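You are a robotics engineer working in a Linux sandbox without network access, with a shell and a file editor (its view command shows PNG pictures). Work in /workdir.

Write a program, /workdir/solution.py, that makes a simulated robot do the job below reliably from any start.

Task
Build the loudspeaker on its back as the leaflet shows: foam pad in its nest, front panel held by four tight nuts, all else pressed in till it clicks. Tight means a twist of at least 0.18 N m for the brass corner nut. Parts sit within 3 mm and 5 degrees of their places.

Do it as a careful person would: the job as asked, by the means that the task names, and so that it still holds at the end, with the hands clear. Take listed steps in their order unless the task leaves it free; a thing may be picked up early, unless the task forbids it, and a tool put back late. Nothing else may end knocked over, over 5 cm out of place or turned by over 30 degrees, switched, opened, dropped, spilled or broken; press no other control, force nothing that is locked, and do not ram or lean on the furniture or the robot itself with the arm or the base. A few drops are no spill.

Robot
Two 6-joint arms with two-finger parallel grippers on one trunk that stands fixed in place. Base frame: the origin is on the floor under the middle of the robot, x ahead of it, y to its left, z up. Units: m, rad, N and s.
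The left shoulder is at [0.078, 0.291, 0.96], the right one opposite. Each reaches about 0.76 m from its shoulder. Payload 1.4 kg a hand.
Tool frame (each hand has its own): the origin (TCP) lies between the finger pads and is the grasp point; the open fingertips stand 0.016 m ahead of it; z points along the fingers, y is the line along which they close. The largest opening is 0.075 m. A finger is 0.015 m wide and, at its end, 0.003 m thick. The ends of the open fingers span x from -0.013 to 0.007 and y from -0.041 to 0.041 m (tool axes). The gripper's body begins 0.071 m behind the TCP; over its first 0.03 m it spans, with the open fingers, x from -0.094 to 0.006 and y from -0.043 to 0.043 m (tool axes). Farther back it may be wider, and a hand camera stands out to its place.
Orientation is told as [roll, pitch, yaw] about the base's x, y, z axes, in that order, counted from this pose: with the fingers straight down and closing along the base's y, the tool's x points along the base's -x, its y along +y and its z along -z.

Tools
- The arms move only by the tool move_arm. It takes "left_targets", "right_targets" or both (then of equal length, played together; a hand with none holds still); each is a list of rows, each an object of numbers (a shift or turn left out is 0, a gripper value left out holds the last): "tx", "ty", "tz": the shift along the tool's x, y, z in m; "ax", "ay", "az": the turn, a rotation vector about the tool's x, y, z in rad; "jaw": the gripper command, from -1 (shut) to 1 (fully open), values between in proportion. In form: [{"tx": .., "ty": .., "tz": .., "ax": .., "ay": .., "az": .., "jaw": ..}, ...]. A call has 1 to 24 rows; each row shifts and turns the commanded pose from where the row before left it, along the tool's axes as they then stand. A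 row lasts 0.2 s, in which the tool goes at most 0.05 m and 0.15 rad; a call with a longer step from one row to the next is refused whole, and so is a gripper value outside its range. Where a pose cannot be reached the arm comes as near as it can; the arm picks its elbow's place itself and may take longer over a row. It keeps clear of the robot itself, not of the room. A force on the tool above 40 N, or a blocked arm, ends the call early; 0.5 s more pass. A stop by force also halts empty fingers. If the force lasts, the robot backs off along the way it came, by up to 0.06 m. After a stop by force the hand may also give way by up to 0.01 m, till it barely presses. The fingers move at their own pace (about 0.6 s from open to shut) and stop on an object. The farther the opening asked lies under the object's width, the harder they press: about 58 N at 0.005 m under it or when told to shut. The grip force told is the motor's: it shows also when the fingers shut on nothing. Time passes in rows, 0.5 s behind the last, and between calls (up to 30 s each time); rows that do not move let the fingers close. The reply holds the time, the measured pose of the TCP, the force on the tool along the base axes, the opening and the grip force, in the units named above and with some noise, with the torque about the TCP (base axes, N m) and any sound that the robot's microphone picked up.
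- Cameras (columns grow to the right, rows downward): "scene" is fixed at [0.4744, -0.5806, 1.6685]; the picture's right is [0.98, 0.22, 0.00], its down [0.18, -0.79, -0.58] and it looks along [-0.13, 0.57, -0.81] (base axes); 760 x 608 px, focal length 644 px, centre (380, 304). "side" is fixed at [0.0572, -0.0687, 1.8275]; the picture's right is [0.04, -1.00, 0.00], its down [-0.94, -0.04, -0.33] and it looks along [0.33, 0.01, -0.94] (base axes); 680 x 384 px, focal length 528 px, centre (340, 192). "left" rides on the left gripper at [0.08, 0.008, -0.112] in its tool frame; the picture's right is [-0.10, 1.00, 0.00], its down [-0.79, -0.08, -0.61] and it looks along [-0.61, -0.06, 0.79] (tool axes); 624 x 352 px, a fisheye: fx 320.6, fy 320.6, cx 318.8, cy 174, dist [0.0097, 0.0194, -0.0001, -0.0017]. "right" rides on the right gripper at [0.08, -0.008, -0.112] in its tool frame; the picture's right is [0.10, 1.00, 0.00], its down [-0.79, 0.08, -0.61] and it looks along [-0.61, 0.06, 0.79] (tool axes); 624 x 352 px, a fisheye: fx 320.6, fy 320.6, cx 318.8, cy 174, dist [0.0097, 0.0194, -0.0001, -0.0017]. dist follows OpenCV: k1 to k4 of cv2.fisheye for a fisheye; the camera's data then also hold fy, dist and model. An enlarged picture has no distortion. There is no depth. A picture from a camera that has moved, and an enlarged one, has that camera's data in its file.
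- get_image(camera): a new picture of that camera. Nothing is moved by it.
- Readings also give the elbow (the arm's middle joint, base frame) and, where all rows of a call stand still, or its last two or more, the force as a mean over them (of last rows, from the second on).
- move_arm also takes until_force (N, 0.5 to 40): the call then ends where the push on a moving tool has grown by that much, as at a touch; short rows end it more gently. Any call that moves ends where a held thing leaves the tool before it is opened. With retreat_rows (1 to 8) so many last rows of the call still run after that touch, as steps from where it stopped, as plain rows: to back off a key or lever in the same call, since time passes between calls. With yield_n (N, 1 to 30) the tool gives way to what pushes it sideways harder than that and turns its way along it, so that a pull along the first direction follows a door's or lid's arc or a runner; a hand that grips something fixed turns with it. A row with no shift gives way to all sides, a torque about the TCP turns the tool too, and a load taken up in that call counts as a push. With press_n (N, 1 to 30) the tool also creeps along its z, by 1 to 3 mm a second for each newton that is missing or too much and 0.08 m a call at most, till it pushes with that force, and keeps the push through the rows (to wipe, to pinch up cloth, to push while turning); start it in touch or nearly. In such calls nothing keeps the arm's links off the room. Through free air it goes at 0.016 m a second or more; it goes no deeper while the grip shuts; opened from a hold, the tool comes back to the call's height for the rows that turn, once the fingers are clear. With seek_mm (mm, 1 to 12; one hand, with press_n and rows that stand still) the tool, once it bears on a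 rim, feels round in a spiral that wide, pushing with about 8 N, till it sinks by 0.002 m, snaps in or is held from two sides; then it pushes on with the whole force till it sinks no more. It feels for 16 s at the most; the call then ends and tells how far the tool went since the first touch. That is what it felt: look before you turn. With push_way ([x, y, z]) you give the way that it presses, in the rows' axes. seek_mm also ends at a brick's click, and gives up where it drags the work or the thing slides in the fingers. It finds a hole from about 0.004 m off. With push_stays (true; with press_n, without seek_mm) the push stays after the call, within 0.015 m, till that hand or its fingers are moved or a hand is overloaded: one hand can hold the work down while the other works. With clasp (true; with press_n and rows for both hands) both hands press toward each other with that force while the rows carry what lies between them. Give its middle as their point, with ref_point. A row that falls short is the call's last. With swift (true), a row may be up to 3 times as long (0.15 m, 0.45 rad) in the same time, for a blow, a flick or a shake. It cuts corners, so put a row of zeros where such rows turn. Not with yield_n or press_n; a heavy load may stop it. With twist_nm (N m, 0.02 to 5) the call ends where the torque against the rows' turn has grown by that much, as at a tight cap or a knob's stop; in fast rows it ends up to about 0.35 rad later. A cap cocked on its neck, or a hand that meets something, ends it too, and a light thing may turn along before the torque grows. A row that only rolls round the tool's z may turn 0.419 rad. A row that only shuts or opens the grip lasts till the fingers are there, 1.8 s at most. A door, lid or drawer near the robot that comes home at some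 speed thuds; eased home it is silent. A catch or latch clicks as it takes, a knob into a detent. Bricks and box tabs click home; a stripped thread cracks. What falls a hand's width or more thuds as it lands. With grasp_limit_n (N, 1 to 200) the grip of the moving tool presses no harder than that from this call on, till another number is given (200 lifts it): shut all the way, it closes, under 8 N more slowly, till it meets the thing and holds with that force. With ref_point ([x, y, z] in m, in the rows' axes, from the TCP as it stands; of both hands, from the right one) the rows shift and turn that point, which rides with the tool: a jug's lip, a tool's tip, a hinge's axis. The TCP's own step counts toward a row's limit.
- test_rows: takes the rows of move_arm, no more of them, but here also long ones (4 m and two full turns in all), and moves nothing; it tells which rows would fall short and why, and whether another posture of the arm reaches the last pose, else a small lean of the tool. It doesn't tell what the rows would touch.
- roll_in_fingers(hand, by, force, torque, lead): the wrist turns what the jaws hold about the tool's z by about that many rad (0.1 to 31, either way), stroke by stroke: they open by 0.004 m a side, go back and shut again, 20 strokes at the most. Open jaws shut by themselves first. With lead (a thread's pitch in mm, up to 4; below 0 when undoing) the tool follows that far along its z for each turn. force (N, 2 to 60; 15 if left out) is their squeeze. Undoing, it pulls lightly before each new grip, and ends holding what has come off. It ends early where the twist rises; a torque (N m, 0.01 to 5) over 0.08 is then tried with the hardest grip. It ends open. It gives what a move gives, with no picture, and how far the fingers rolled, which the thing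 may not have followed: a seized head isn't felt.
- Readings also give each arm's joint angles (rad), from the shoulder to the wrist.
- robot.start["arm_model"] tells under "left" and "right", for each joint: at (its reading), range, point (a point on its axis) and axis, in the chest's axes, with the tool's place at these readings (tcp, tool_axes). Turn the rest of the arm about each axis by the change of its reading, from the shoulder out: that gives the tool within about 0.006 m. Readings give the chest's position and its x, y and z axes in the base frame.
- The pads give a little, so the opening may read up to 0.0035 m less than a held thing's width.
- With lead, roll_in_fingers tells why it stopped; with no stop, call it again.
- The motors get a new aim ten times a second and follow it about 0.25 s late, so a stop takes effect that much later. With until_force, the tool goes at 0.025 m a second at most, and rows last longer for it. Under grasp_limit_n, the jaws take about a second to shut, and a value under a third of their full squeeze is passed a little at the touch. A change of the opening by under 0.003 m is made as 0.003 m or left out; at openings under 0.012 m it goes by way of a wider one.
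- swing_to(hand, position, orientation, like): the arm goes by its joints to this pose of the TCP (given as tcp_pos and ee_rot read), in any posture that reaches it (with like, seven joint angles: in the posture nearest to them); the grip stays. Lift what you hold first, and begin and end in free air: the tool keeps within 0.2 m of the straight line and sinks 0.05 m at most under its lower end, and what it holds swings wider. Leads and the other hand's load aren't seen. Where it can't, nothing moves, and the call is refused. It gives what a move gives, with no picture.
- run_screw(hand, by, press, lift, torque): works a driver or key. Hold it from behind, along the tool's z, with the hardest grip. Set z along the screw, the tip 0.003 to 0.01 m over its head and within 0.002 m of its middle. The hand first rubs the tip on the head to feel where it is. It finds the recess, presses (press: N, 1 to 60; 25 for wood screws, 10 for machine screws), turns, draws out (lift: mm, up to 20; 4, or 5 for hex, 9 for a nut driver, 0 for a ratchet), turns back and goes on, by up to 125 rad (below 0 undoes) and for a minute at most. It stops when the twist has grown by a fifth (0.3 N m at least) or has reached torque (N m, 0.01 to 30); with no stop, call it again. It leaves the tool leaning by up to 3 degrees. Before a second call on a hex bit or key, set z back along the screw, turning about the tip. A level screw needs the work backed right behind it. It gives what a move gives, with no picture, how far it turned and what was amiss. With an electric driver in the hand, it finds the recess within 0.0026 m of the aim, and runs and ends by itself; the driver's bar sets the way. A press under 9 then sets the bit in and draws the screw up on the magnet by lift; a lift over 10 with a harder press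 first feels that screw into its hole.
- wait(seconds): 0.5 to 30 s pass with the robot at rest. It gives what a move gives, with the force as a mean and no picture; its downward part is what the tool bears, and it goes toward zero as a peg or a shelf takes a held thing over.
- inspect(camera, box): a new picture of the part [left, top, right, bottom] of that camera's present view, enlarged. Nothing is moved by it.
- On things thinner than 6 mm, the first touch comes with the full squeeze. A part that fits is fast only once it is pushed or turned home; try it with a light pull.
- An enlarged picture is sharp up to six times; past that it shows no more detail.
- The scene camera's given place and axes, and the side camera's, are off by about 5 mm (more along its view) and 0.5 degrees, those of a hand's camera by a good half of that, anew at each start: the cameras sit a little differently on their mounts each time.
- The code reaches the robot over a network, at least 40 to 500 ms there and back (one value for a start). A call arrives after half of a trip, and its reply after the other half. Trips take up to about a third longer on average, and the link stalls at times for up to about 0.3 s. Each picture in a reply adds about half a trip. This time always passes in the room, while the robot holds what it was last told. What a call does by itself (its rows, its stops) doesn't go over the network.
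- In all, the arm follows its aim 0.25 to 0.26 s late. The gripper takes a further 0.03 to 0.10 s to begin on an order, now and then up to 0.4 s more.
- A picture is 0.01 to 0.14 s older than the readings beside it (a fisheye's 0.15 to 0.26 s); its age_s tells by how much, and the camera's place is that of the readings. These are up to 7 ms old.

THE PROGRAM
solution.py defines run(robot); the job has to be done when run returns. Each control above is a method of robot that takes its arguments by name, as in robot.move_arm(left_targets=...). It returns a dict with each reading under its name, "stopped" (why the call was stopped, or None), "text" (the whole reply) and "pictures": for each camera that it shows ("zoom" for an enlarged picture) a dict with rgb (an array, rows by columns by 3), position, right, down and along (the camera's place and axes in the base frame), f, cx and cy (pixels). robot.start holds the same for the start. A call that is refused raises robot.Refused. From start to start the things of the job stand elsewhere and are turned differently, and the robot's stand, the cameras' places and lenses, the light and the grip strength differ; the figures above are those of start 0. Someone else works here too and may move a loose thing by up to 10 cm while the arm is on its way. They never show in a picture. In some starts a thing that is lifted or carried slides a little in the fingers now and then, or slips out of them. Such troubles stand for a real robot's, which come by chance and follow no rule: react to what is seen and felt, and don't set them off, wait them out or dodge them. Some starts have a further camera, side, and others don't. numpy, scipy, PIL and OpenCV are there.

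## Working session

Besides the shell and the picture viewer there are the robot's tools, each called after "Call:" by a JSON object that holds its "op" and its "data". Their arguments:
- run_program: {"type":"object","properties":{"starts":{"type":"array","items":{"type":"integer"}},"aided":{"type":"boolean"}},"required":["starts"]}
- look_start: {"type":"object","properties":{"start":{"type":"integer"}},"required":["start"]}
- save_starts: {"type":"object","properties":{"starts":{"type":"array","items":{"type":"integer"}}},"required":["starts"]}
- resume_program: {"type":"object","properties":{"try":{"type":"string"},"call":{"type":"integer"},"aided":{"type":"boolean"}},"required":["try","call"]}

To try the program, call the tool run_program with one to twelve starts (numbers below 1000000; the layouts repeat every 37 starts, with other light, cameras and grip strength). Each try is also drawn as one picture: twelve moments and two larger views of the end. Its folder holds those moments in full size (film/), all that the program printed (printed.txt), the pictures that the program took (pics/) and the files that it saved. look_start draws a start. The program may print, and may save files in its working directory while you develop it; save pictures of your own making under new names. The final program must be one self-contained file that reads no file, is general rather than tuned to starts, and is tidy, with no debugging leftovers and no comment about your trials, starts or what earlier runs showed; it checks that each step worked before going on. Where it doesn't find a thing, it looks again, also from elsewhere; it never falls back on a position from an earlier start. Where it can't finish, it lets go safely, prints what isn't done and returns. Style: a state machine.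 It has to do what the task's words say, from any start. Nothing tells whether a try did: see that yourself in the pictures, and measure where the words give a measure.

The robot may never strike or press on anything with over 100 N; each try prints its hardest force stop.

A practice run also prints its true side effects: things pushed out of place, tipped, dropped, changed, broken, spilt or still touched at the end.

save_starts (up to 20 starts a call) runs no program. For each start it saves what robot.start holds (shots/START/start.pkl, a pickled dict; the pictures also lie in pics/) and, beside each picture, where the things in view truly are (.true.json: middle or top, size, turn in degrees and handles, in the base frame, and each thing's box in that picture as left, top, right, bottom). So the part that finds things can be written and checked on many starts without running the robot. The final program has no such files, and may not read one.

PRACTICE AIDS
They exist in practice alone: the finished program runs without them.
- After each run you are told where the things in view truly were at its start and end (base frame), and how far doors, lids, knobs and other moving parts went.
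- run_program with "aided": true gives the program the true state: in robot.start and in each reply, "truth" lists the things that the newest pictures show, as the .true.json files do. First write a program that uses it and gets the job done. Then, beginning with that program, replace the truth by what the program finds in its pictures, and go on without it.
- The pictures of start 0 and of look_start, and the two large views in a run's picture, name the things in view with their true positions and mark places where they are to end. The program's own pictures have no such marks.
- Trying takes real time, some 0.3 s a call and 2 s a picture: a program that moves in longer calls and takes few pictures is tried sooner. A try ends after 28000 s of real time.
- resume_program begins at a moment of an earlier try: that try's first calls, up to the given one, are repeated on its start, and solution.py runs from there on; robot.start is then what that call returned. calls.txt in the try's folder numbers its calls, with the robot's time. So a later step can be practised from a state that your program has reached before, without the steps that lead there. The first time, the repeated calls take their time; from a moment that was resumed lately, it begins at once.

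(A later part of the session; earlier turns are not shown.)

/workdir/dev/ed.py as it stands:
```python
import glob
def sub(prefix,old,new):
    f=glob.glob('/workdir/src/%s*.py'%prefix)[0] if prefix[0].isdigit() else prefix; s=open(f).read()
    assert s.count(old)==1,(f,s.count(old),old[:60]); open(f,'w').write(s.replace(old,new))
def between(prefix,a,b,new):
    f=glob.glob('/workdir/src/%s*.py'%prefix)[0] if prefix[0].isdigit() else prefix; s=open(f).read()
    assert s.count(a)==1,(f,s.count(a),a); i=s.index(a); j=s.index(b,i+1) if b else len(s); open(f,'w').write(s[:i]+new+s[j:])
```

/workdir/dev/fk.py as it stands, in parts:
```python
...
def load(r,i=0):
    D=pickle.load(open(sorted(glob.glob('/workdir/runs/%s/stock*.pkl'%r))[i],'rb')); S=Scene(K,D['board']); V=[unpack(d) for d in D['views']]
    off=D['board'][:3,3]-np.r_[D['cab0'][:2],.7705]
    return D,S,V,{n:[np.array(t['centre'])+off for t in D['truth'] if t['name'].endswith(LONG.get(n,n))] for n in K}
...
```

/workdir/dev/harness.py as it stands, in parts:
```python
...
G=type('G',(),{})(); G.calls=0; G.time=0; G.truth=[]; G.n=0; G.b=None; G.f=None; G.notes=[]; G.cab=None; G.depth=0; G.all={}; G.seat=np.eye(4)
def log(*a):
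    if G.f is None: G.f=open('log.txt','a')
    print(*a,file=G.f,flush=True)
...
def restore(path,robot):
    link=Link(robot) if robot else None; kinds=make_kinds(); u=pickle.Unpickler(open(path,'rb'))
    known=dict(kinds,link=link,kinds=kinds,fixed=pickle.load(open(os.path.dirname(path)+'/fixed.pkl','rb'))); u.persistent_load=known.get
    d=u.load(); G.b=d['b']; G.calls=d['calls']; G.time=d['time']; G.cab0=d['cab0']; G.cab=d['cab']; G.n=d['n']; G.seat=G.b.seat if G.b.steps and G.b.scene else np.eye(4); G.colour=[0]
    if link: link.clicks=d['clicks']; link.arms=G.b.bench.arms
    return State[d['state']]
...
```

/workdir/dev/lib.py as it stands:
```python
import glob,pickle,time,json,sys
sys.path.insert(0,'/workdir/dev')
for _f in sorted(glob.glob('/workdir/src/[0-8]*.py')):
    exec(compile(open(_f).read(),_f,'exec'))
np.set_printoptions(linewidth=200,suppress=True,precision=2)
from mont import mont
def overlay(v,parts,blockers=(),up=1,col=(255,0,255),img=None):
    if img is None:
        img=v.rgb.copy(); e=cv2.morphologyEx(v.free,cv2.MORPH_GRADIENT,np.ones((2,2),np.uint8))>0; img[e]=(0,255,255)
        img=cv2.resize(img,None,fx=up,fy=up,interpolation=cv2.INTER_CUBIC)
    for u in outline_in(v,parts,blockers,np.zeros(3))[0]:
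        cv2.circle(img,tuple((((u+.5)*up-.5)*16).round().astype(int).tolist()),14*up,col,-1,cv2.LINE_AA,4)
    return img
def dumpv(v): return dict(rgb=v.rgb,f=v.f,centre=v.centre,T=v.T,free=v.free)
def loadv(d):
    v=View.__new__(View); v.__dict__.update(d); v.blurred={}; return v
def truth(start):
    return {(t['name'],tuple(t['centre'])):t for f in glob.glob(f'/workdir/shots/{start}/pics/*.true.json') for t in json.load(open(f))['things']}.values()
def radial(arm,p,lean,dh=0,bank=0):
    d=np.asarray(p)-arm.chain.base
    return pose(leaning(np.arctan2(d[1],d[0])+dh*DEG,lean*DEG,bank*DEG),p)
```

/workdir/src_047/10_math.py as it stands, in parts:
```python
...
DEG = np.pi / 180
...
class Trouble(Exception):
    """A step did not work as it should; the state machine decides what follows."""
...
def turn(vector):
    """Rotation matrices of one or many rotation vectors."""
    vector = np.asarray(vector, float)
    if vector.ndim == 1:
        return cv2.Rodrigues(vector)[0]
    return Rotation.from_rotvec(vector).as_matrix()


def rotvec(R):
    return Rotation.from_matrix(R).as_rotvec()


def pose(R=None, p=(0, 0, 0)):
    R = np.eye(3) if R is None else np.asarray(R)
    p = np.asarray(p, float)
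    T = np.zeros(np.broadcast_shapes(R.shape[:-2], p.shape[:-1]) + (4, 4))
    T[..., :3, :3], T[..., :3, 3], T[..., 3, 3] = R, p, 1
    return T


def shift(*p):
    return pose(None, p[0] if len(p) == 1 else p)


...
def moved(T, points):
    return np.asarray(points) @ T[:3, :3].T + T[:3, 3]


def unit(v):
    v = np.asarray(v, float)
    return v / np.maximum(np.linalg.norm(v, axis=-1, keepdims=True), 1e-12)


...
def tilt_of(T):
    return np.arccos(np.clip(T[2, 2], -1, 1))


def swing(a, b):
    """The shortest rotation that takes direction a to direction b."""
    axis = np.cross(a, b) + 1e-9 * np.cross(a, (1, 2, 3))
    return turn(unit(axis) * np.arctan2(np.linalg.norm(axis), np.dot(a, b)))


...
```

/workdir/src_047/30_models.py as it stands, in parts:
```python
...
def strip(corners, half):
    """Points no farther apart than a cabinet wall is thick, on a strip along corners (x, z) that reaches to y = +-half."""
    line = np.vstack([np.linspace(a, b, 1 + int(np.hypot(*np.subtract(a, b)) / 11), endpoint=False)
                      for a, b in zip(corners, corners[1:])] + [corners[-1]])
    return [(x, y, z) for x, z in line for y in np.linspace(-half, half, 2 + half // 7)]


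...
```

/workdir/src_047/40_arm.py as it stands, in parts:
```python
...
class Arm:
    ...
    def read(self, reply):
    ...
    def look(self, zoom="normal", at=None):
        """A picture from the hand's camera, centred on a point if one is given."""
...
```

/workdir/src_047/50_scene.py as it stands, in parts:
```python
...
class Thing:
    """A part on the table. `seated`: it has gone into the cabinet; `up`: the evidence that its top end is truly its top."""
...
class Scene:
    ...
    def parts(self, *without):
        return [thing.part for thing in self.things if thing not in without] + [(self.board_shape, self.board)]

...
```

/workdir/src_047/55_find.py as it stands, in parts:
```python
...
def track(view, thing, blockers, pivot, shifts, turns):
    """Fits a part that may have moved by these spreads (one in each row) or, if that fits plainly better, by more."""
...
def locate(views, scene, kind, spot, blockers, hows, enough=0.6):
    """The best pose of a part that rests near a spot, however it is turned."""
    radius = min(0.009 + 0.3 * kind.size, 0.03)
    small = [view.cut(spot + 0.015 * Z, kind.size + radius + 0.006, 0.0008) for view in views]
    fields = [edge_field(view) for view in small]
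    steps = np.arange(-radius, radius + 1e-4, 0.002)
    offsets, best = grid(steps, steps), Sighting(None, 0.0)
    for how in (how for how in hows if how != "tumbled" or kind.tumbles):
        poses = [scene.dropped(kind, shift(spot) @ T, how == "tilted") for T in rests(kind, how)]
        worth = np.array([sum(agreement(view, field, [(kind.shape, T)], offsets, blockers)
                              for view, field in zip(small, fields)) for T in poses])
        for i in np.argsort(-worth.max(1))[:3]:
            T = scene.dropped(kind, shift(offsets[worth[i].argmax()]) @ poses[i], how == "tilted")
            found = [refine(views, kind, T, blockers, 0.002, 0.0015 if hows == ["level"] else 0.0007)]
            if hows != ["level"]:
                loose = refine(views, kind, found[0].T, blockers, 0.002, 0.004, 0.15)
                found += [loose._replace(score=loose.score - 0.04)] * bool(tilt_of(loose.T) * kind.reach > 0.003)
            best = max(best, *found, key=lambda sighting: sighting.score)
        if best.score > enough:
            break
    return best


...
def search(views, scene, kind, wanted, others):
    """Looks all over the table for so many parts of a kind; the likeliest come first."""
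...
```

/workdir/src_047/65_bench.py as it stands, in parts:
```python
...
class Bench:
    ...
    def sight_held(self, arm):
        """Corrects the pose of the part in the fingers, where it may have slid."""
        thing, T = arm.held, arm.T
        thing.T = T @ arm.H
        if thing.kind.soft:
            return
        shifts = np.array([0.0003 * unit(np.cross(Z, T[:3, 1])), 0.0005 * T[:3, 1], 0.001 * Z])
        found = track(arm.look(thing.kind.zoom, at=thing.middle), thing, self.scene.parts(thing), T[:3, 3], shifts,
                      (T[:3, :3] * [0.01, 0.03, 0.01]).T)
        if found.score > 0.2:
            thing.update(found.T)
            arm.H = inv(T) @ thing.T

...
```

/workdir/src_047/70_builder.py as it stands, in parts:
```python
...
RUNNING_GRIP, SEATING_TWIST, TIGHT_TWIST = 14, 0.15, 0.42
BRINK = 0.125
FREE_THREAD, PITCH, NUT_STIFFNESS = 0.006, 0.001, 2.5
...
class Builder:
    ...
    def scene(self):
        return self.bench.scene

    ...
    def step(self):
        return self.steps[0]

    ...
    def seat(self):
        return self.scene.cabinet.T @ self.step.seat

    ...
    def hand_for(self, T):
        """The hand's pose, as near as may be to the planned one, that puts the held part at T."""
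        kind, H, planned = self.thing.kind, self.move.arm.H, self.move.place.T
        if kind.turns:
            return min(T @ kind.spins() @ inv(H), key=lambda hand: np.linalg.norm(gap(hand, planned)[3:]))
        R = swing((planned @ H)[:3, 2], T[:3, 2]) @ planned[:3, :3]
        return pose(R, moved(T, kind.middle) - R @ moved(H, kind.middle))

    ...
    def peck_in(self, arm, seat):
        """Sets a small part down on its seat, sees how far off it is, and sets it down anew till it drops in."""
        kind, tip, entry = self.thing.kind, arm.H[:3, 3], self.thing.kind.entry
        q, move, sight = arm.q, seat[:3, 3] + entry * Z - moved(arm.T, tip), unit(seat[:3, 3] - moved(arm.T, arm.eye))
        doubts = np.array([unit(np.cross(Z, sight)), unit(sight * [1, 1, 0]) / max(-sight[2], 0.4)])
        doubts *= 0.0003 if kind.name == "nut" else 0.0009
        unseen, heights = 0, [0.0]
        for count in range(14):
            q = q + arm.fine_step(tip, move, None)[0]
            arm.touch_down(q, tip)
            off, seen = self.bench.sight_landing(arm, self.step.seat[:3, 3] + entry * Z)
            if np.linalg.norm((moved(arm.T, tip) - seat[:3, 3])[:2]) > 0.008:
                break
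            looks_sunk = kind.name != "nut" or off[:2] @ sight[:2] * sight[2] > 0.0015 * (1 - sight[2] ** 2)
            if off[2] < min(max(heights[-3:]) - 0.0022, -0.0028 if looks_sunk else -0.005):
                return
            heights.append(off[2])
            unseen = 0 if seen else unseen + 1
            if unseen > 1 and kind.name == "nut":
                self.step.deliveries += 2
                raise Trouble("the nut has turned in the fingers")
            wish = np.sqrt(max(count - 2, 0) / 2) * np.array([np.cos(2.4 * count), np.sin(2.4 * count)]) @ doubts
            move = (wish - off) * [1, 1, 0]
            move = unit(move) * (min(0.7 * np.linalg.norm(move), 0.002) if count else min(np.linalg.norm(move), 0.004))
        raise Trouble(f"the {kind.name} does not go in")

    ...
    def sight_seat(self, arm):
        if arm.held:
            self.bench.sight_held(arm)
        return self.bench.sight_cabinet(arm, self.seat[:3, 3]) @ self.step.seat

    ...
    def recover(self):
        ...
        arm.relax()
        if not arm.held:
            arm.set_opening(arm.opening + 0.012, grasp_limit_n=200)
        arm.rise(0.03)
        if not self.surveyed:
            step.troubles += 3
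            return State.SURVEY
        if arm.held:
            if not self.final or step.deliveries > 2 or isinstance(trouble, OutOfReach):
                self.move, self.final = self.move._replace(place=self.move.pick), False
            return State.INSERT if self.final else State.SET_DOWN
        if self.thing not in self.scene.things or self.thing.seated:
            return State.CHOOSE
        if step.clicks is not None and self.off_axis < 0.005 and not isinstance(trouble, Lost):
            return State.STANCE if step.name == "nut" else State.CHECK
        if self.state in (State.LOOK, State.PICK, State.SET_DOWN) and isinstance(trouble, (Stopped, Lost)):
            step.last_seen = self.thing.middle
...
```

```bash
cd /workdir; sed -n '/^class Link/,$p' src/40_arm.py; grep -h -B5 -A4 "heard: pop" runs/041_start11/log.txt runs/046_start94/log.txt | cut -c1-150; sed -n 1146,1154p runs/047_start112/calls.txt | cut -c1-260
```

```text
class Link:
    """Calls the robot's controls and counts the clicks that its microphone picks up."""

    def __init__(self, robot):
        self.robot, self.start, self.clicks, self.arms = robot, robot.start, 0, []

    def __call__(self, control, **arguments):
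        try:
            reply = getattr(self.robot, control)(**arguments)
        except self.robot.Refused as refusal:
            raise Stopped(str(refusal)) from None
        self.clicks += any(line.startswith("heard") and ("snap" in line or "click" in line)
                           for line in reply["text"].splitlines())
        return reply


# A moving joint trails its command by its sag plus or minus its play (rad); both are learnt on the way.
USUAL_SAG = np.array([0, -3.5, -3, 0, 0, 0]) * 1e-3
USUAL_PLAY = np.array([7.5, 25, 14, 16, 12.5, 13]) * 1e-3
WRIST_LAG, BREAKAWAY = np.array([0, 0, 0, 0.45, 0.45, 0.45]), 0.04
LIFT, FINE_JOINTS = 1, [1, 3, 4, 5]
STILL = np.zeros(6)
ZOOMS = {"wide": 210, "normal": 160, "close": 100}


def jaw(opening):
    return float(np.clip(2 * opening / MAX_OPENING - 1, -1, 1))


class Arm:
    """Moves one arm by its joints, allowing for their friction, and takes pictures with its camera."""

    def __init__(self, link, side):
        self.link, self.side, self.sign = link, side, 1 if side == "left" else -1
        link.arms.append(self)
        self.chain = Chain(link.start, side)
        self.calibration = Calibration(self.chain)
        self.q = None
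        self.read(link.start)
        self.aim, self.way, self.adrift = self.q.copy(), STILL, True
        self.sag, self.play_width = USUAL_SAG.copy(), USUAL_PLAY.copy()
        picture = link.start["pictures"][side]
        self.camera = inv(self.reading) @ View(picture).T
        self.lens = picture["f"], picture["cx"], picture["cy"], np.array(picture["rgb"].shape[1::-1])
        self.grip_frame, self.finger_doubt, self.barred = np.eye(4), 6.0, []
        self.held, self.H = None, None

    def read(self, reply):
        side = self.side
        self.reading = pose(Rotation.from_euler("xyz", reply[f"{side}_ee_rot"]).as_matrix() @ FINGERS_DOWN,
                            reply[f"{side}_tcp_pos"])
        before, self.q = self.q, self.chain.exact(self.reading)
        if before is not None:
            pulled = self.aim - self.q - self.lead(STILL)
            self.way = np.where((np.abs(self.q - before) > 0.002) | (np.abs(pulled) > 0.7 * self.play_width),
                                np.sign(pulled), self.way)
        self.force, self.torque = np.array(reply[f"{side}_force"]), np.array(reply[f"{side}_ft_torque"])
        self.opening = reply[f"{side}_gripper_width"]

    @property
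    def T(self):
        """Where the hand truly is."""
        return self.calibration.true(self.q, self.way) @ self.grip_frame

    @property
    def eye(self):
        """The camera's place in the hand's axes."""
        return (inv(self.grip_frame) @ self.camera)[:3, 3]

    def hulls(self):
        """Boxes round the arm's links."""
        joints = np.vstack([self.chain.links(self.q)[1][1:], moved(self.T, [self.eye, -0.04 * (X + Z)])])
        cube = 0.05 * grid((-1, 1), (-1, 1), (-1, 1))
        return [np.vstack([a + cube, b + cube]) for a, b in zip(joints, joints[1:])]

    def joints(self, T, way=STILL):
        return self.calibration.joints(T @ inv(self.grip_frame), way)

    def rates(self, point):
        """How a point of the hand (tool axes) shifts and turns with each joint."""
        T, J = self.chain.jacobian(self.q)
        return np.vstack([J[:3] + np.cross(J[3:].T, T[:3, :3] @ point).T, J[3:]])

    def bearing(self, force, point=np.zeros(3)):
        """How far the commands must lead the joints for the hand to push with this force at this point."""
        return self.rates(point)[:3].T @ force / STIFFNESS

    def lead(self, way):
        return self.sag + way * self.play_width + self.bearing(self.calibration.load * Z)

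    def rows(self, aims, pace):
        """Rows for move_arm along straight lines in joint space, each with the aim that it ends at."""
        rows = []
        for last, aim in zip([self.aim] + aims, aims):
            count, size = 1, np.inf
            while size > pace:
                path = np.linspace(last, aim, count + 1)
                poses = np.array([self.chain.links(q)[0] for q in path])
                steps = inv(poses[:-1]) @ poses[1:]
                shifts, turns = steps[:, :3, 3], rotvec(steps[:, :3, :3])
                size = max(np.linalg.norm(shifts, axis=1).max() / 0.048, np.linalg.norm(turns, axis=1).max() / 0.145,
                           np.abs(aim - last).max() / count / 0.17)
                count = max(count + 1, int(count * size / pace))
            rows += [(q, dict(zip(("tx", "ty", "tz", "ax", "ay", "az"), values)))
                     for q, values in zip(path[1:], np.c_[shifts, turns].tolist())]
        return rows

    def send(self, rows, **options):
        """Plays the rows. A stop sets the commands of both arms back to where they are; a pose out of reach does not."""
        for first in range(0, len(rows), 24):
            batch = rows[first:first + 24]
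            reply = self.link("move_arm", **{f"{self.side}_targets": [row for _, row in batch]}, **options)
            self.aim = batch[-1][0]
            self.read(reply)
            if reply["stopped"]:
                for arm in self.link.arms:
                    arm.read(reply)
                    arm.aim, arm.adrift = arm.q + arm.lead(STILL), True
                raise Stopped(reply["stopped"])
            if "out of reach" in reply["text"]:
                self.aim, self.adrift = self.q + self.lead(STILL), True
                self.anchor()
                raise OutOfReach("a pose is out of the arm's reach")

    def play(self, aims, rest=0, pace=1.0, opening=None, **options):
        """Commands the joints through the aims, then rests; the fingers set out for the opening at once."""
        rows = self.rows(list(aims) + [aims[-1]] * rest, pace)
        if opening is not None:
            rows[0][1]["jaw"] = jaw(opening)
        self.send(rows, **options)

    def anchor(self):
        """Sets the command anew after a stop, in free air."""
        self.aim = np.clip(self.aim, *(self.chain.range + (0.02, -0.02)).T)
        T = self.chain.links(self.aim)[0]
        angles = Rotation.from_matrix(T[:3, :3] @ FINGERS_DOWN).as_euler("xyz")
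        self.read(self.link("swing_to", hand=self.side, position=T[:3, 3].tolist(), orientation=angles.tolist(),
                            like=np.insert(self.aim, 2, 0).tolist()))
        self.adrift = False

    def follow(self, path, rest=2, pace=1.0, free=True, **options):
        """Takes the joints along a path, each command leading its joint by what friction holds back."""
        aims, way, run = [], STILL, STILL
        for last, q in zip([self.q] + list(path), path):
            step = q - last
            now = np.where(np.abs(step) > 0.0008, np.sign(step), way)
            run, way = np.abs(step) + run * (now == way), now
            if not aims:
                aims.append(last + self.lead(0.8 * way))
            aims.append(q + self.lead(way))
        self.play(aims, rest, pace, **options)
        if free and rest >= 2 and not self.adrift:
            miss = np.where(run > 0.012, np.clip(path[-1] - self.q, -0.015, 0.015), 0)
            self.sag = self.sag + 0.25 * miss + 0.05 * (USUAL_SAG - self.sag)
            self.play_width = np.clip(self.play_width + 0.12 * way * miss, 0.5 * USUAL_PLAY, 2 * USUAL_PLAY)
            if np.abs(self.sag - USUAL_SAG).max() > 0.015:
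                self.sag, self.adrift = USUAL_SAG.copy(), True

    def arrive(self, T):
        """Takes the hand slowly down to T, and makes sure that nothing has held it up."""
        self.glide(T, pace=0.3)
        miss = gap(self.T, T)
        if np.linalg.norm(miss[:3]) > 0.009 or np.linalg.norm(miss[3:]) > 0.07:
            raise OutOfReach("something is in the hand's way")

    def glide(self, T, **options):
        """Takes the hand to T on a straight line."""
        far = gap(self.T, T)
        count = int(max(np.linalg.norm(far[:3]) / 0.016, np.linalg.norm(far[3:]) / 0.08)) + 1
        way = np.sign(self.joints(T) - self.q)
        self.follow([self.joints(P, way) for P in blend(self.T, T, np.arange(1, count + 1) / count)], **options)

    def sweep(self, poses, push=0.0):
        """Aims that take the hand briskly through the poses, pushing down with so many newtons."""
        path = np.array([self.joints(T) for T in poses])
        speeds = np.gradient(path, axis=0)
        ways = np.tanh(speeds / np.abs(speeds).max() / 0.015)
        speeds[[0, -1]] *= [[0.5], [0]]
        return [q + self.lead(way) + WRIST_LAG * speed + self.bearing(-Z * push) for q, way, speed in zip(path, ways, speeds)]

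    def lifted(self, q, height):
        """The joints with the hand higher: straight up as far as the arm reaches, then by the shoulder alone."""
        T, heights = self.chain.links(q)[0], np.linspace(height, 0, 9)
        straight = heights[np.argmax(np.r_[self.chain.solve(shift(np.outer(heights[:-1], Z)) @ T)[1] > 0.02, True])]
        q = self.chain.exact(shift(0, 0, straight) @ T) if straight else q.copy()
        q[LIFT] += (height - straight) / self.chain.jacobian(q)[1][2, LIFT]
        return q

    def rise(self, height):
        self.follow([self.lifted(self.q, height * part) for part in (0.25, 0.5, 0.75, 1)], pace=0.5)
        if self.adrift:
            self.anchor()

    def fine_step(self, point, move, angle):
        """The turns of the shoulder's lift and the wrist that shift a point of the hand and turn it about the upright."""
        rates, step = self.rates(point), np.zeros(6)
        if angle is None:
            step[FINE_JOINTS[:3]] = np.linalg.solve(rates[:3, FINE_JOINTS[:3]], move)
        else:
            step[FINE_JOINTS] = np.linalg.solve(rates[[0, 1, 2, 5]][:, FINE_JOINTS], np.r_[move, angle])
        return step, np.abs(step) * (np.linalg.norm(rates[:3], axis=0) + 0.1 * np.abs(rates[5]))

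    def trim(self, point, goal, within, R=None, above=(0, 0), tries=6):
        """Brings a point of the hand (tool axes) to the goal and, if R is given, the hand to that heading.

        The point may stay within the heights `above` the goal, on the arc along which the shoulder will lower it.
        """
        extra, last = STILL, STILL
        for _ in range(tries):
            angle = None if R is None else rotvec(R @ self.T[:3, :3].T)[2]
            step, effect = self.fine_step(point, goal - moved(self.T, point), angle)
            rate = self.rates(point)[2, LIFT]
            height = -step[LIFT] * rate
            level = above[0] - 2 * within < height < above[1] + 2 * within
            step[LIFT], effect[LIFT] = 0 if level else (np.mean(above) - height) / rate, 0 if level else np.inf
            if np.linalg.norm(effect) < within:
                return
            step *= effect > 0.5 * within
            extra = np.where(step * last > 0, extra + 0.7 * step, 0)
            aim = self.q + step + extra + self.lead(np.sign(step))
            self.play([(aim + self.q + self.lead(np.sign(step) * 0.5)) / 2, aim], rest=2)
            last = step

    def touch_down(self, q, point):
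        """Lifts the hand, and lowers it till it bears lightly on what a point of it meets at about the joint angles q.

        The wrist takes a run-up, always from the same side, so that it stops at the same distance from its command.
        """
        lift, wrist = np.eye(6)[LIFT], np.eye(6)[3] + np.eye(6)[4]
        down = lift / abs(self.rates(point)[2, LIFT])
        high, ready = q - 0.011 * down + self.lead(-lift), q + self.lead(lift + wrist)
        firm = ready + lift * (q + BREAKAWAY - ready)
        self.play([high] * 2 + [high - wrist * (0.025 + self.play_width)] * 2 + [high] + [high + wrist * self.play_width] * 3
                  + [ready - 0.008 * down, ready, firm], rest=2)

    def lower(self, point, depth):
        """Lowers the hand by the shoulder alone, which leaves the wrist at rest."""
        step = np.zeros(6)
        step[LIFT] = -depth / self.rates(point)[2, LIFT]
        self.follow([self.q + step], pace=0.1, free=False)

    def rub(self, point, move, angle, force, drag):
        """Slides a point of the hand sideways against a drag (N), while it bears down with a light force."""
        step = self.fine_step(point, move, angle)[0]
        step[LIFT] = 0
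        way = np.sign(step)
        way[LIFT] = -np.sign(self.rates(point)[2, LIFT])
        base, pull = self.q + self.lead(way) + self.bearing(-Z * force, point), self.bearing(drag * unit(move), point)
        self.play([base + pull / 2 - 0.3 * np.sign(step) * self.play_width, base + pull + step / 2, base + pull + step], rest=1)

    def haul(self, T, way, force):
        """Moves toward T against a friction of about this force along `way`; returns a better guess of that friction."""
        aim = self.joints(T) + self.bearing(force * way)
        self.play([aim + self.lead(np.sign(aim - self.q))], rest=1, pace=0.2)
        give = way @ self.rates(np.zeros(3))[:3] @ self.bearing(way)
        return np.clip(force + 0.7 * (T - self.T)[:3, 3] @ way / give, 0, 18)

    def push(self, point, force):
        """Pushes straight down at a point of the hand."""
        ahead = self.bearing(-Z * force, point)
        aim = self.q + ahead + self.lead(np.sign(ahead) * (np.abs(ahead) > 0.004))
        self.play([(self.aim + aim) / 2, aim], rest=1)

    def relax(self):
        self.play([self.q + self.lead(STILL)], rest=1, pace=0.3)

    def set_opening(self, opening, **options):
        self.play([self.aim], opening=opening, **options)

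    def look(self, zoom="normal", at=None):
        """A picture from the hand's camera, centred on a point if one is given."""
        f, cx, cy, size = self.lens
        hand, middle = self.calibration.true(self.q, self.way), np.array([cx, cy])
        if at is not None:
            c = moved(inv(hand @ self.camera), at)
            middle = middle + f * unit(c[:2]) * np.arctan2(np.linalg.norm(c[:2]), c[2])
        half = np.array([ZOOMS[zoom], 60])
        middle = np.clip(middle, half, size - half)
        box = np.r_[middle - half, middle + half].round().astype(int).tolist()
        view = View(self.link("inspect", camera=self.side, box=box)["pictures"]["zoom"])
        view.in_hand = inv(self.reading) @ view.T
        view.T = hand @ view.in_hand
        view.cover([moved(self.T, hull) for hull in hand_hulls(self.opening, self.finger_doubt)])
        return view

    def learn_from(self, view, landmarks):
        """Corrects the calibration, and the view's pose, by things whose places are known."""
        hand = self.calibration.true(self.q, self.way)
        twists = np.linalg.cholesky(self.calibration.doubt(self.q, self.way))
        found = fit_hard([view], landmarks, hand[:3, 3], twists)
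        view.blurred.clear()
        if found.score < 0.6 or found.count < 50:
            return False
        self.calibration.learn(self.q, self.way, inv(found.move) @ hand, np.linalg.inv(found.information + np.eye(6)))
        view.T = inv(found.move) @ view.T
        return True

    def find_fingers(self, views):
        """Learns where the fingers are from views that show them open."""
        views = [copy(view) for view in views]
        for view in views:
            view.T, view.free, view.blurred = view.in_hand, np.ones_like(view.free), {}
        found = fit_hard(views, [(finger_shape(), np.eye(4))], np.zeros(3), spreads(np.eye(3) * 0.004, np.eye(3) * 0.003))
        if found.score > 0.5:
            self.grip_frame, self.finger_doubt = found.move, 1.5
        return found.score > 0.5
   push 9 [-2.4 3.1 -2.5] [ 0.1 -1.1  9.5]
   push 15 [-4.6 1.9 -4.8] [ 0.8 -0.6 18.4]
   push 21 [-6.9 0.9 -8.9] [ 0.8 -1.2 21.8]
      ! 1269 heard: snap
   push 27 [-7.7 -2.0 -15.9] [ 0.7 -2.1 26.2]
      ! 1271 heard: pop
      ! 1272 heard: snap
   jaw 66 -> 66.0
CHECK tweeter c1273 t2326 u108 r4870
SLIDE woofer c1273 t2326 u108 r4870
--
   push 15 [-6.4 2.6 -7.1] [ 0.6 -0.9 12.9]
   push 21 [-7.8 2.0 -10.7] [ 1.8  0.1 19.9]
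   push 27 [-9.7 1.8 -17.9] [-0.3 -0.6 26. ]
      ! 1082 heard: snap
   push 32 [-10.2 2.7 -19.8] [ 0.  -0.3 31. ]
      ! 1083 heard: pop
   jaw 55 -> 54.7
CHECK tweeter c1086 t2078 u178 r3586
LOOK woofer c1086 t2078 u178 r3586
   see woofer r -90/-10/0 0.86 moved [-1.7 0.8 -0.9] 0.3deg tilt 0 err [1.8 -0.5 1.4] y-90 t0 #226
1146 2152.7 s move_arm
1147 2153.8 s move_arm
1148 2155.0 s move_arm
1149 2157.6 s move_arm
1150 2158.6 s move_arm
1151 2160.0 s move_arm
1152 2162.1 s move_arm
1153 2163.9 s move_arm
1154 2168.7 s move_arm
```

```bash
cd /workdir; for r in 043 044 046 047; do dev/pk $r tube capacitor; done | python3 -c "
import sys,re
n=0;h={}
for l in sys.stdin:
    s=re.findall(r'(\.\d\d)\(\S+ \S+ (\S+)\)',l); h[len(s)]=h.get(len(s),0)+1
    if len(s)>3: print(*l.split()[:4],' '.join(a for a,b in s),'z',s[-2][1],s[-1][1],l[l.index('rubs'):].strip()[:20])
print(sorted(h.items()))"; grep -h -A3 "^INSERT" runs/04[3467]*/log.txt | grep "held" | python3 -c "
import sys,re
import numpy as np
R=[(float(l.split()[1]),int(re.search(r' t(\d+) #',l)[1])) for l in sys.stdin if re.search(r' t(\d+) #',l)]
print(len(R),sorted([r for r in R if r[1]>5],key=lambda r:r[1]))"
```

```text
24 cap c208 -75/20/0 .00 .00 .00 .00 .00 z -1.0 -5.4 rubs 0 click
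24 tub c1086 -75/-9/-1 .47 .44 .49 .45 .48 .47 .48 .46 .47 .47 .45 .49 .48 .50 z -1.9 -1.9 rubs 0  Trouble('the
84 cap c195 -16/34/0 .00 .00 .00 .00 .00 .00 z -0.9 -4.3 rubs 0 click
84 tub c965 133/1/2 .52 .50 .48 .52 .44 .48 .46 .45 .44 .43 .40 .44 .38 .38 z -3.5 -3.4 rubs 0  Trouble('the
85 cap c182 -74/20/-0 .00 .00 .00 .00 .00 .00 z -0.6 -3.3 rubs 0 click
117 cap c210 -76/18/-0 .00 .00 .00 .00 .00 .00 .00 z -2.0 -4.5 rubs 0 click
120 tub c992 166/-41/7 .61 .56 .42 .43 .39 .42 .39 .36 .33 .42 .40 .39 .33 .39 z -3.8 -3.8 rubs 0  Trouble('the
120 tub c1033 166/-39/3 .48 .42 .44 .46 .47 .46 .46 .47 .45 .44 .43 .42 .43 .41 z 4.7 4.7 rubs 0  Trouble('the
120 tub c1071 167/-37/1 .40 .38 .32 .36 .31 .29 .25 .28 .19 .15 .10 .14 .13 .13 z -2.6 -3.1 rubs 0  Trouble('the
123 tub c902 152/-35/2 .83 .83 .65 .83 .81 .58 z -1.4 -4.2 rubs 0
[(1, 70), (2, 30), (3, 3), (5, 1), (6, 3), (7, 1), (14, 5)]
785 [(0.46, 6), (0.49, 6), (0.66, 6), (0.78, 6), (0.54, 8), (0.54, 8), (0.75, 8), (0.58, 11), (0.46, 11), (0.36, 27), (0.43, 28), (0.32, 36), (0.31, 36), (0.15, 158), (0.21, 158), (0.14, 159), (0.15, 159), (0.29, 159), (0.35, 159), (0.42, 163), (0.32, 174), (0.61, 177), (0.38, 178), (0.46, 178), (0.45, 178), (0.42, 179), (0.42, 179), (0.36, 179), (0.37, 179), (0.37, 179), (0.34, 179), (0.34, 179), (0.37, 179), (0.34, 179), (0.34, 179), (0.29, 179), (0.3, 179), (0.61, 179), (0.36, 180)]
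```

```bash
cd /workdir; grep -A3 "^INSERT" runs/04[3467]*/log.txt | grep -B1 -E "held.* t1[5-8][0-9] " | grep INSERT | awk '{print $1,$2,$3}' | sed 's/runs.//;s/.log.txt:INSERT//' | tr '\n' ';'; for r in 044 046; do dev/pk $r tube | grep Trouble; done; n=$(grep -n "^INSERT tube c1086" runs/044_start24/log.txt | cut -d: -f1); dev/sl 044_start24 $((n)) $((n+8)) | cut -c1-900;n=$(grep -n "^INSERT tube c965" runs/046_start84/log.txt | cut -d: -f1); dev/sl 046_start84 $((n)) $((n+8)) | cut -c1-900
```

```text
044_start26 tweeter c1075;044_start26 tweeter c1108;044_start26 tweeter c1137;044_start26 tweeter c1193;044_start26 tweeter c1304;044_start26 tweeter c1407;044_start26 tweeter c1478;044_start26 tweeter c1552;044_start26 tweeter c1620;044_start26 tweeter c1690;044_start26 tweeter c1752;044_start26 tweeter c1781;044_start26 tweeter c1873;24 tub c1086 -75/-9/-1 .47(0.2 0.2 -0.6) .44(-0.0 0.0 -0.9) .49(0.6 0.0 -1.2) .45(-0.2 -0.1 -1.4) .48(1.0 -0.1 -1.2) .47(1.1 0.9 -1.2) .48(-1.0 -0.1 -1.4) .46(0.4 -0.8 -1.6) .47(-0.9 -0.0 -1.4) .47(0.3 -0.1 -1.7) .45(-0.8 -1.3 -1.7) .49(-0.2 1.1 -2.4) .48(0.6 -0.4 -1.9) .50(-1.0 -0.9 -1.9) rubs 0  Trouble('the tube does not go in')
84 tub c965 133/1/2 .52(-1.3 -2.2 -2.5) .50(-0.7 -0.3 -2.6) .48(-1.9 0.3 -2.6) .52(0.8 -0.2 -3.0) .44(-1.4 0.5 -2.8) .48(1.6 2.0 -3.0) .46(-0.4 -0.3 -3.2) .45(-0.8 0.1 -3.2) .44(2.6 1.1 -3.2) .43(-0.5 -0.3 -3.5) .40(-0.5 0.5 -3.3) .44(0.5 -0.9 -3.9) .38(0.9 1.3 -3.5) .38(1.1 0.1 -3.4) rubs 0  Trouble('the tube does not go in')

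INSERT c1086 held.34 e(0.3 -1.6 2.9) t0#222 cab.64(-2.0 2.2 -0.3) held.39 e(1.6 -4.0 2.0) t1#224 cab.63(-0.6 0.1 0.3) peck -75/-9/-1 [0.0 -0.6 29.3] lag [2.2 37.2 -1.3 5.3 14.3 -0.1] cab.64(-0.1 -0.3 0.2) landed 0.47 off [0.23 0.18 -0.6] tilt 5.3 Fz 2.9 #227 peck -75/-9/-1 [-0.7 -0.3 29.2] lag [0.7 37.7 -2.4 5.9 13.8 -1.5] 

INSERT c965 held.52 e(-0.4 0.0 0.7) t1#199 cab.68(0.3 1.3 1.9) held.51 e(-0.7 0.4 0.9) t1#201 cab.66(0.5 -0.7 1.9) peck 133/1/2 [-1.8 -0.8 27.5] lag [-1.4 35.7 -4.4 12.0 9.8 -0.8] cab.64(0.3 0.7 1.9) landed 0.52 off [-1.26 -2.21 -2.5] tilt 2.6 Fz 3.7 #204 peck 133/1/2 [-1.9 0.2 27.2] lag [-1.1 33.7 -2.8 4.8 9.2 -0.1] 
```

```bash
cd /workdir/dev; export OMP_NUM_THREADS=1 OPENBLAS_NUM_THREADS=1
cat > t24.py <<'E'
from harness import *
import re,sys
G.f=open('/dev/null','w'); n=0
for d in sorted(glob.glob('/workdir/runs/%s_start*'%sys.argv[1])):
    txt=open(d+'/log.txt').read()
    for m in re.finditer(r'^(?:INSERT|SET_DOWN) (\w+) c(\d+) t(\d+).*\n((?: .*\n)*)',txt,re.M):
        for s,e,tt,k in re.findall(r'held (\S+) .* err \[(.*?)\] \S+ t(\d+) #(\d+)',m[4]):
            if float(s)>=.6 or int(tt)>100: continue
            try: restore(d+'/ck%04d.pkl'%int(m[2]),None); v=pickle.load(open(d+'/v%03d.pkl'%int(k),'rb'))
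            except FileNotFoundError: continue
            b=G.b; S=b.scene; arm=b.move.arm; th=arm.held
            if th is None: continue
            view=loadv(dict(rgb=cv2.imdecode(v['png'],1),free=cv2.imdecode(v['free'],0),f=v['f'],centre=v['centre'],T=v['T']))
            for t,(_,T,_) in zip(S.things,v['things']): t.T=T
            T=th.T@inv(arm.H); pad=moved(T,PAD)
            shifts = np.array([0.0003 * unit(np.cross(Z, T[:3, 1])), 0.0005 * T[:3, 1], 0.001 * Z]); turns=(T[:3, :3] * [0.01, 0.03, 0.01]).T
            angles=(0,8,-8,17,-17,27,-27,38,-38)
            R=[track(view,Thing(th.kind,pose(turn(T[:3,1]*a*DEG),pad)@shift(-pad)@th.T),S.parts(th),T[:3,3],shifts,turns) for a in angles]
            i=int(np.argmax([r.score for r in R])); n+=1; e=np.array([float(x) for x in e.split()])
            if R[i].score>R[0].score+.04:
                print(d[-12:].split('_')[-1],k,th.kind.name,s,'%.2f>%.2f'%(R[0].score,R[i].score),'a',angles[i],'tilt %.0f>%.0f true %s'%(np.degrees(tilt_of(R[0].T)),np.degrees(tilt_of(R[i].T)),tt),'err',e,'>',(e-(moved(R[i].T,th.kind.middle)-th.middle)*1000).round(1),flush=True)
print(n)
E
(python3 t24.py '04[46]' > /tmp/a.txt &  python3 t24.py '04[37]' > /tmp/b.txt; wait); cat /tmp/a.txt /tmp/b.txt
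```

```text
start22 177 tube 0.59 0.61>0.65 a -17 tilt 1>7 true 1 err [-0.5  0.3 -0.9] > [-1.2  1.5 -0.2]
start22 191 tube 0.41 0.39>0.48 a -8 tilt 1>0 true 1 err [ 1.7 -0.3  2.6] > [2.1 0.2 2.2]
start26 23 capacitor 0.00 0.00>0.61 a 27 tilt 93>120 true 90 err [-164.5   63.2  -29.7] > [-164.    62.5  -27.3]
start26 190 tube 0.54 0.52>0.70 a -8 tilt 1>7 true 8 err [1.1 2.3 2. ] > [-0.4  1.3  1. ]
start100 53 nut 0.46 0.45>0.50 a 17 tilt 1>11 true 11 err [-0.6  2.1  2. ] > [-0.2  0.9  0.7]
start90 201 tube 0.47 0.42>0.47 a -8 tilt 0>1 true 2 err [-0.3  0.8  2.5] > [0.3 1.4 2.1]
start90 203 tube 0.44 0.44>0.49 a -8 tilt 1>1 true 2 err [-0.8  1.2  1.8] > [-0.4  1.6  1.5]
start94 20 capacitor 0.53 0.52>0.62 a 8 tilt 5>13 true 1 err [-0.6  0.4 -1.7] > [-1.6  1.9 -3.3]
139
start17 4 tube 0.44 0.44>0.49 a -27 tilt 6>10 true 1 err [9.7 3.5 0.4] > [13.1  4.9  1. ]
start9 137 nut 0.58 0.58>0.65 a -17 tilt 1>18 true 1 err [ 1.2 -0.1  0.6] > [1.  1.8 2.4]
start100 51 nut 0.50 0.50>0.56 a -27 tilt 1>21 true 1 err [0.  0.8 0.8] > [ 1.8 -0.2  1.9]
start111 177 tube 0.04 0.04>0.20 a -8 tilt 85>95 true 86 err [12.4  9.4  2.5] > [11.6  9.1  4.3]
start117 161 nut 0.52 0.49>0.53 a -8 tilt 1>1 true 1 err [-0.9 -1.5  1.4] > [-0.8 -1.9  0.1]
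start120 230 tube 0.36 0.36>0.60 a -27 tilt 3>32 true 27 err [-10.5   0.5   1.9] > [ 0.9 -1.4 -0.3]
start120 232 tube 0.43 0.43>0.65 a -17 tilt 2>30 true 28 err [-11.    0.6  -2.9] > [-0.1 -0.6  1.5]
start120 262 tube 0.32 0.32>0.38 a 8 tilt 1>1 true 36 err [-15.4   4.1   1.1] > [-15.6   3.8   3.2]
start120 264 tube 0.31 0.31>0.38 a 8 tilt 1>1 true 36 err [-13.7   2.1   1.2] > [-13.9   1.9   3.2]
134
```

```bash
cd /workdir/dev; export OMP_NUM_THREADS=1 OPENBLAS_NUM_THREADS=1; sed -n 1,134p ../src/10_math.py | grep -n "import\|^def \|^class \|^[A-Z].* = " | cut -c1-120 | head -50; grep -n "clicks" ../src/*.py harness.py tumble.py | cut -c1-170
```

```text
2:from collections import namedtuple
3:from contextlib import suppress
4:from copy import copy
5:from enum import Enum
6:from functools import cached_property
8:import cv2
9:import numpy as np
10:from scipy.ndimage import gaussian_filter1d, maximum_filter1d
11:from scipy.spatial import ConvexHull
12:from scipy.spatial.transform import Rotation
14:MM = 1e-3
15:DEG = np.pi / 180
16:X, Y, Z = np.eye(3)
17:FINGERS_DOWN = np.diag([-1.0, 1.0, -1.0])
18:RNG = np.random.default_rng(0)
21:class Trouble(Exception):
25:class Lost(Trouble):
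29:class NoWay(Trouble):
33:class Stopped(Trouble):
37:class OutOfReach(Stopped):
43:def turn(vector):
51:def rotvec(R):
55:def pose(R=None, p=(0, 0, 0)):
63:def shift(*p):
67:def spin(angle):
71:def inv(T):
76:def moved(T, points):
80:def unit(v):
85:def wrap(angle):
89:def around(count):
95:def grid(xs, ys, zs=(0,)):
99:def yaw_of(T):
103:def heading_of(T, near):
108:def tilt_of(T):
112:def swing(a, b):
118:def blend(A, B, parts):
125:def gap(A, B):
130:def leaning(heading, lean, bank=0.0):
../src/40_arm.py:149:    """Calls the robot's controls and counts the clicks that its microphone picks up."""
../src/40_arm.py:152:        self.robot, self.start, self.clicks, self.arms = robot, robot.start, 0, []
../src/40_arm.py:159:        self.clicks += any(line.startswith("heard") and ("snap" in line or "click" in line)
../src/50_scene.py:36:                 clicks=True, press=None, hover=12, tumbles=(), righting=None):
../src/50_scene.py:39:        self.weight, self.grip, self.clicks, self.soft = weight, grip, clicks, grip < 10
../src/50_scene.py:86:        Kind("foam", foam_shape(), 2, foam, entry=7, grip=6, clicks=False, press=((0, 0, 26), 25, 0)),
../src/50_scene.py:87:        Kind("panel", panel_shape(), 1, panel, entry=STUD_TOP - RIM, weight=2.5, clicks=False, press=((25, 0, 9), 40, 0)),
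../src/50_scene.py:89:             clicks=False, hover=30, tumbles=[(0, 90)], righting=on_axis((5.5, 8), 22.5, any_lean)),
../src/70_builder.py:21:        self.clicks, self.last_seen, self.stroke, self.unconfirmed = None, None, None, False
../src/70_builder.py:56:        return self.thing.kind.clicks and self.step.clicks is not None and self.bench.link.clicks > self.step.clicks
../src/70_builder.py:177:        self.step.deliveries, self.step.presses, self.step.clicks = 0, 0, None
../src/70_builder.py:272:        seat, step.clicks = self.sight_seat(arm), bench.link.clicks
../src/70_builder.py:317:            self.bear_on(arm, arm.H[:3, 3], PRESS_FORCES if kind.clicks else (3,))
../src/70_builder.py:342:        """Pushes down harder and harder, till the part clicks or the hand slides off."""
../src/70_builder.py:362:        if not kind.clicks and aside < 0.0025 and above < 0.0025 and turned < 3.5 * DEG and tilt_of(thing.T) < 0.003 / kind.reach:
../src/70_builder.py:379:        self.bear_on(arm, FINGERTIP, PRESS_FORCES if kind.clicks else (3, 6))
../src/70_builder.py:511:        if step.clicks is not None and self.off_axis < 0.005 and not isinstance(trouble, Lost):
harness.py:145:    Out(open('ck%04d.pkl'%G.calls,'wb')).dump(dict(b=G.b,state=state.name,calls=G.calls,time=G.time,clicks=G.b.bench.link.clicks,cab0=G.cab0,cab=G.cab,n=G.
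harness.py:150:    if link: link.clicks=d['clicks']; link.arms=G.b.bench.arms
```

```bash
cd /workdir/dev; export OMP_NUM_THREADS=1 OPENBLAS_NUM_THREADS=1; python3 - <<'E'
from ed import *
sub('10','from collections import namedtuple','import re\nfrom collections import namedtuple')
sub('40','''and counts the clicks that its microphone picks up."""''','''and listens: a part snaps as it latches, and pops as it comes out again."""''')
sub('40','self.clicks, self.arms = robot, robot.start, 0, []','self.latched, self.arms = robot, robot.start, False, []')
between('40','''        self.clicks += any(''','''        return reply''','''        for sound in re.findall("snap|click|pop", " ".join(re.findall("^heard.*", reply["text"], re.MULTILINE))):
            self.latched = sound != "pop"
''')
sub('70','self.clicks, self.last_seen, self.stroke, self.unconfirmed = None, None, None, False','self.last_seen, self.stroke, self.at_seat, self.unconfirmed = None, None, False, False')
sub('70','self.step.clicks is not None and self.bench.link.clicks > self.step.clicks','self.step.at_seat and self.bench.link.latched')
sub('70','self.step.clicks = 0, 0, None','self.step.at_seat = 0, 0, False')
sub('70','''        seat, step.clicks = self.sight_seat(arm), bench.link.clicks
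''','''        seat, step.at_seat, bench.link.latched = self.sight_seat(arm), True, False
        if tilt_of(self.hand_for(seat) @ arm.H) > 2 * DEG:
            raise Askew(f"the {kind.name} has turned in the fingers")
''')
sub('70','if step.clicks is not None and self.off_axis','if step.at_seat and self.off_axis')
sub('70','''                self.step.deliveries += 2
                raise Trouble("the nut has turned in the fingers")''','''                raise Askew("the nut has turned in the fingers")''')
sub('70','''step.deliveries > 2 or isinstance(trouble, OutOfReach):''','''step.deliveries > 2 or isinstance(trouble, (OutOfReach, Askew)):''')
sub('70','for count in range(14):','for count in range(7 if kind.name == "tube" else 14):')
sub('70','''        """The hand's pose, as near as may be to the planned one, that puts the held part at T."""''','''        """The hand's pose, near to the planned one, that puts the held part at T or, if it hangs askew, nearly so."""''')
sub('70','''        R = swing((planned @ H)[:3, 2], T[:3, 2]) @ planned[:3, :3]
''','''        swerve = rotvec(swing((planned @ H)[:3, 2], T[:3, 2]))
        R = turn(unit(swerve) * min(np.linalg.norm(swerve), MAX_SWERVE)) @ planned[:3, :3]
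''')
sub('70','BRINK = 0.125','BRINK, MAX_SWERVE = 0.125, 16 * DEG')
between('65','''        found = track(arm.look(thing.kind.zoom, at=thing.middle), thing''','''        if found.score > 0.2:
            thing.update''','''        view, pad, found = arm.look(thing.kind.zoom, at=thing.middle), moved(T, PAD), None
        for angle in np.array([0, 10, -10, 22, -22, 35, -35]) * DEG:
            guess = Thing(thing.kind, pose(turn(T[:3, 1] * angle), pad) @ shift(-pad) @ thing.T)
            other = track(view, guess, self.scene.parts(thing), T[:3, 3], shifts, (T[:3, :3] * [0.01, 0.03, 0.01]).T)
            if found is None or other.score > max(found.score + 0.12, 0.55):
                found = other
            if found.score > 0.6 or not found.score:
                break
''')
sub('55','''            best = max(best, *found, key=lambda sighting: sighting.score)
''','''            found = [Sighting(T, score - 0.08 * (kind.name == "nut" and tilt_of(T) > 0.2)) for T, score in found]
            best = max(best, *found, key=lambda sighting: sighting.score)
''')
sub('harness.py','clicks=G.b.bench.link.clicks','clicks=G.b.bench.link.latched')
sub('harness.py',"link.clicks=d['clicks']","link.latched=d['clicks']")
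E
sed -n 22,41p ../src/10_math.py; sed -n 81,84p ../src/10_math.py; grep -h "plan tube" ../runs/047*/log.txt | awk '{print $5=="final"?$6" "$7:$10" "$11}' | tr '\n' ';'
```

```text
class Trouble(Exception):
    """A step did not work as it should; the state machine decides what follows."""


class Lost(Trouble):
    """A part is not where it was thought to be."""


class NoWay(Trouble):
    """No hand can take a part to its place."""


class Stopped(Trouble):
    """The robot ended a move early."""


class OutOfReach(Stopped):
    """The arm could not take a pose."""


def unit(v):
    v = np.asarray(v, float)
    return v / np.maximum(np.linalg.norm(v, axis=-1, keepdims=True), 1e-12)

65/-35/-0 -0/50/0;-62/-27/1 30/60/0;90/-0/0 -80/0/0;75/-5/-0 144/-5/0;-91/-26/1 45/-26/0;42/-30/1 40/55/0;31/5/-15 -45/6/0;-43/-30/0 70/55/0;63/-0/0 -90/1/0;91/40/1 -77/-45/0;-26/4/0 -90/6/0;-91/-41/1 42/45/0;85/16/0 -90/16/0;-90/-41/-1 45/45/0;-7/-20/15 -135/-19/0;-133/-39/-2 46/45/0;-64/44/-0 -135/-40/0;125/35/0 -74/-50/0;90/-20/-0 -75/-20/0;85/30/-15 -120/-55/0;-106/-5/-0 -75/-5/0;118/-36/-0 60/50/0;5/40/-0 -93/-45/0;16/55/-0 147/-30/0;94/40/-0 -76/-45/0;-89/51/0 -135/-35/0;65/-1/-0 -90/1/0;-90/-36/-0 46/50/0;-1/48/15 166/-40/0;-8/53/15 166/-35/0;-1/50/0 152/-35/0;89/-32/-0 77/55/0;89/-31/-0 77/55/0;90/13/1 45/-11/0;44/41/0 -78/-45/0;-41/4/0 -90/6/0;-91/-41/0 42/45/0;28/-1/-0 -135/1/0;-135/-36/-0 28/50/0;81/-31/1 28/40/0;
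```

```bash
cd /workdir/dev; export OMP_NUM_THREADS=1 OPENBLAS_NUM_THREADS=1; python3 - <<'E'
from ed import *
sub('10','''class NoWay(Trouble):''','''class Askew(Trouble):
    """A part has turned too far in the fingers to go into its seat."""


class NoWay(Trouble):''')
E
python3 -c "import harness"; python3 names.py | grep -v "unused local"
```

```text
unused: ['run']
unused methods: ['survey', 'choose', 'slide', 'search', 'plan', 'check', 'stance', 'screw', 'tighten', 'recover', 'finish']
long lines: []
```

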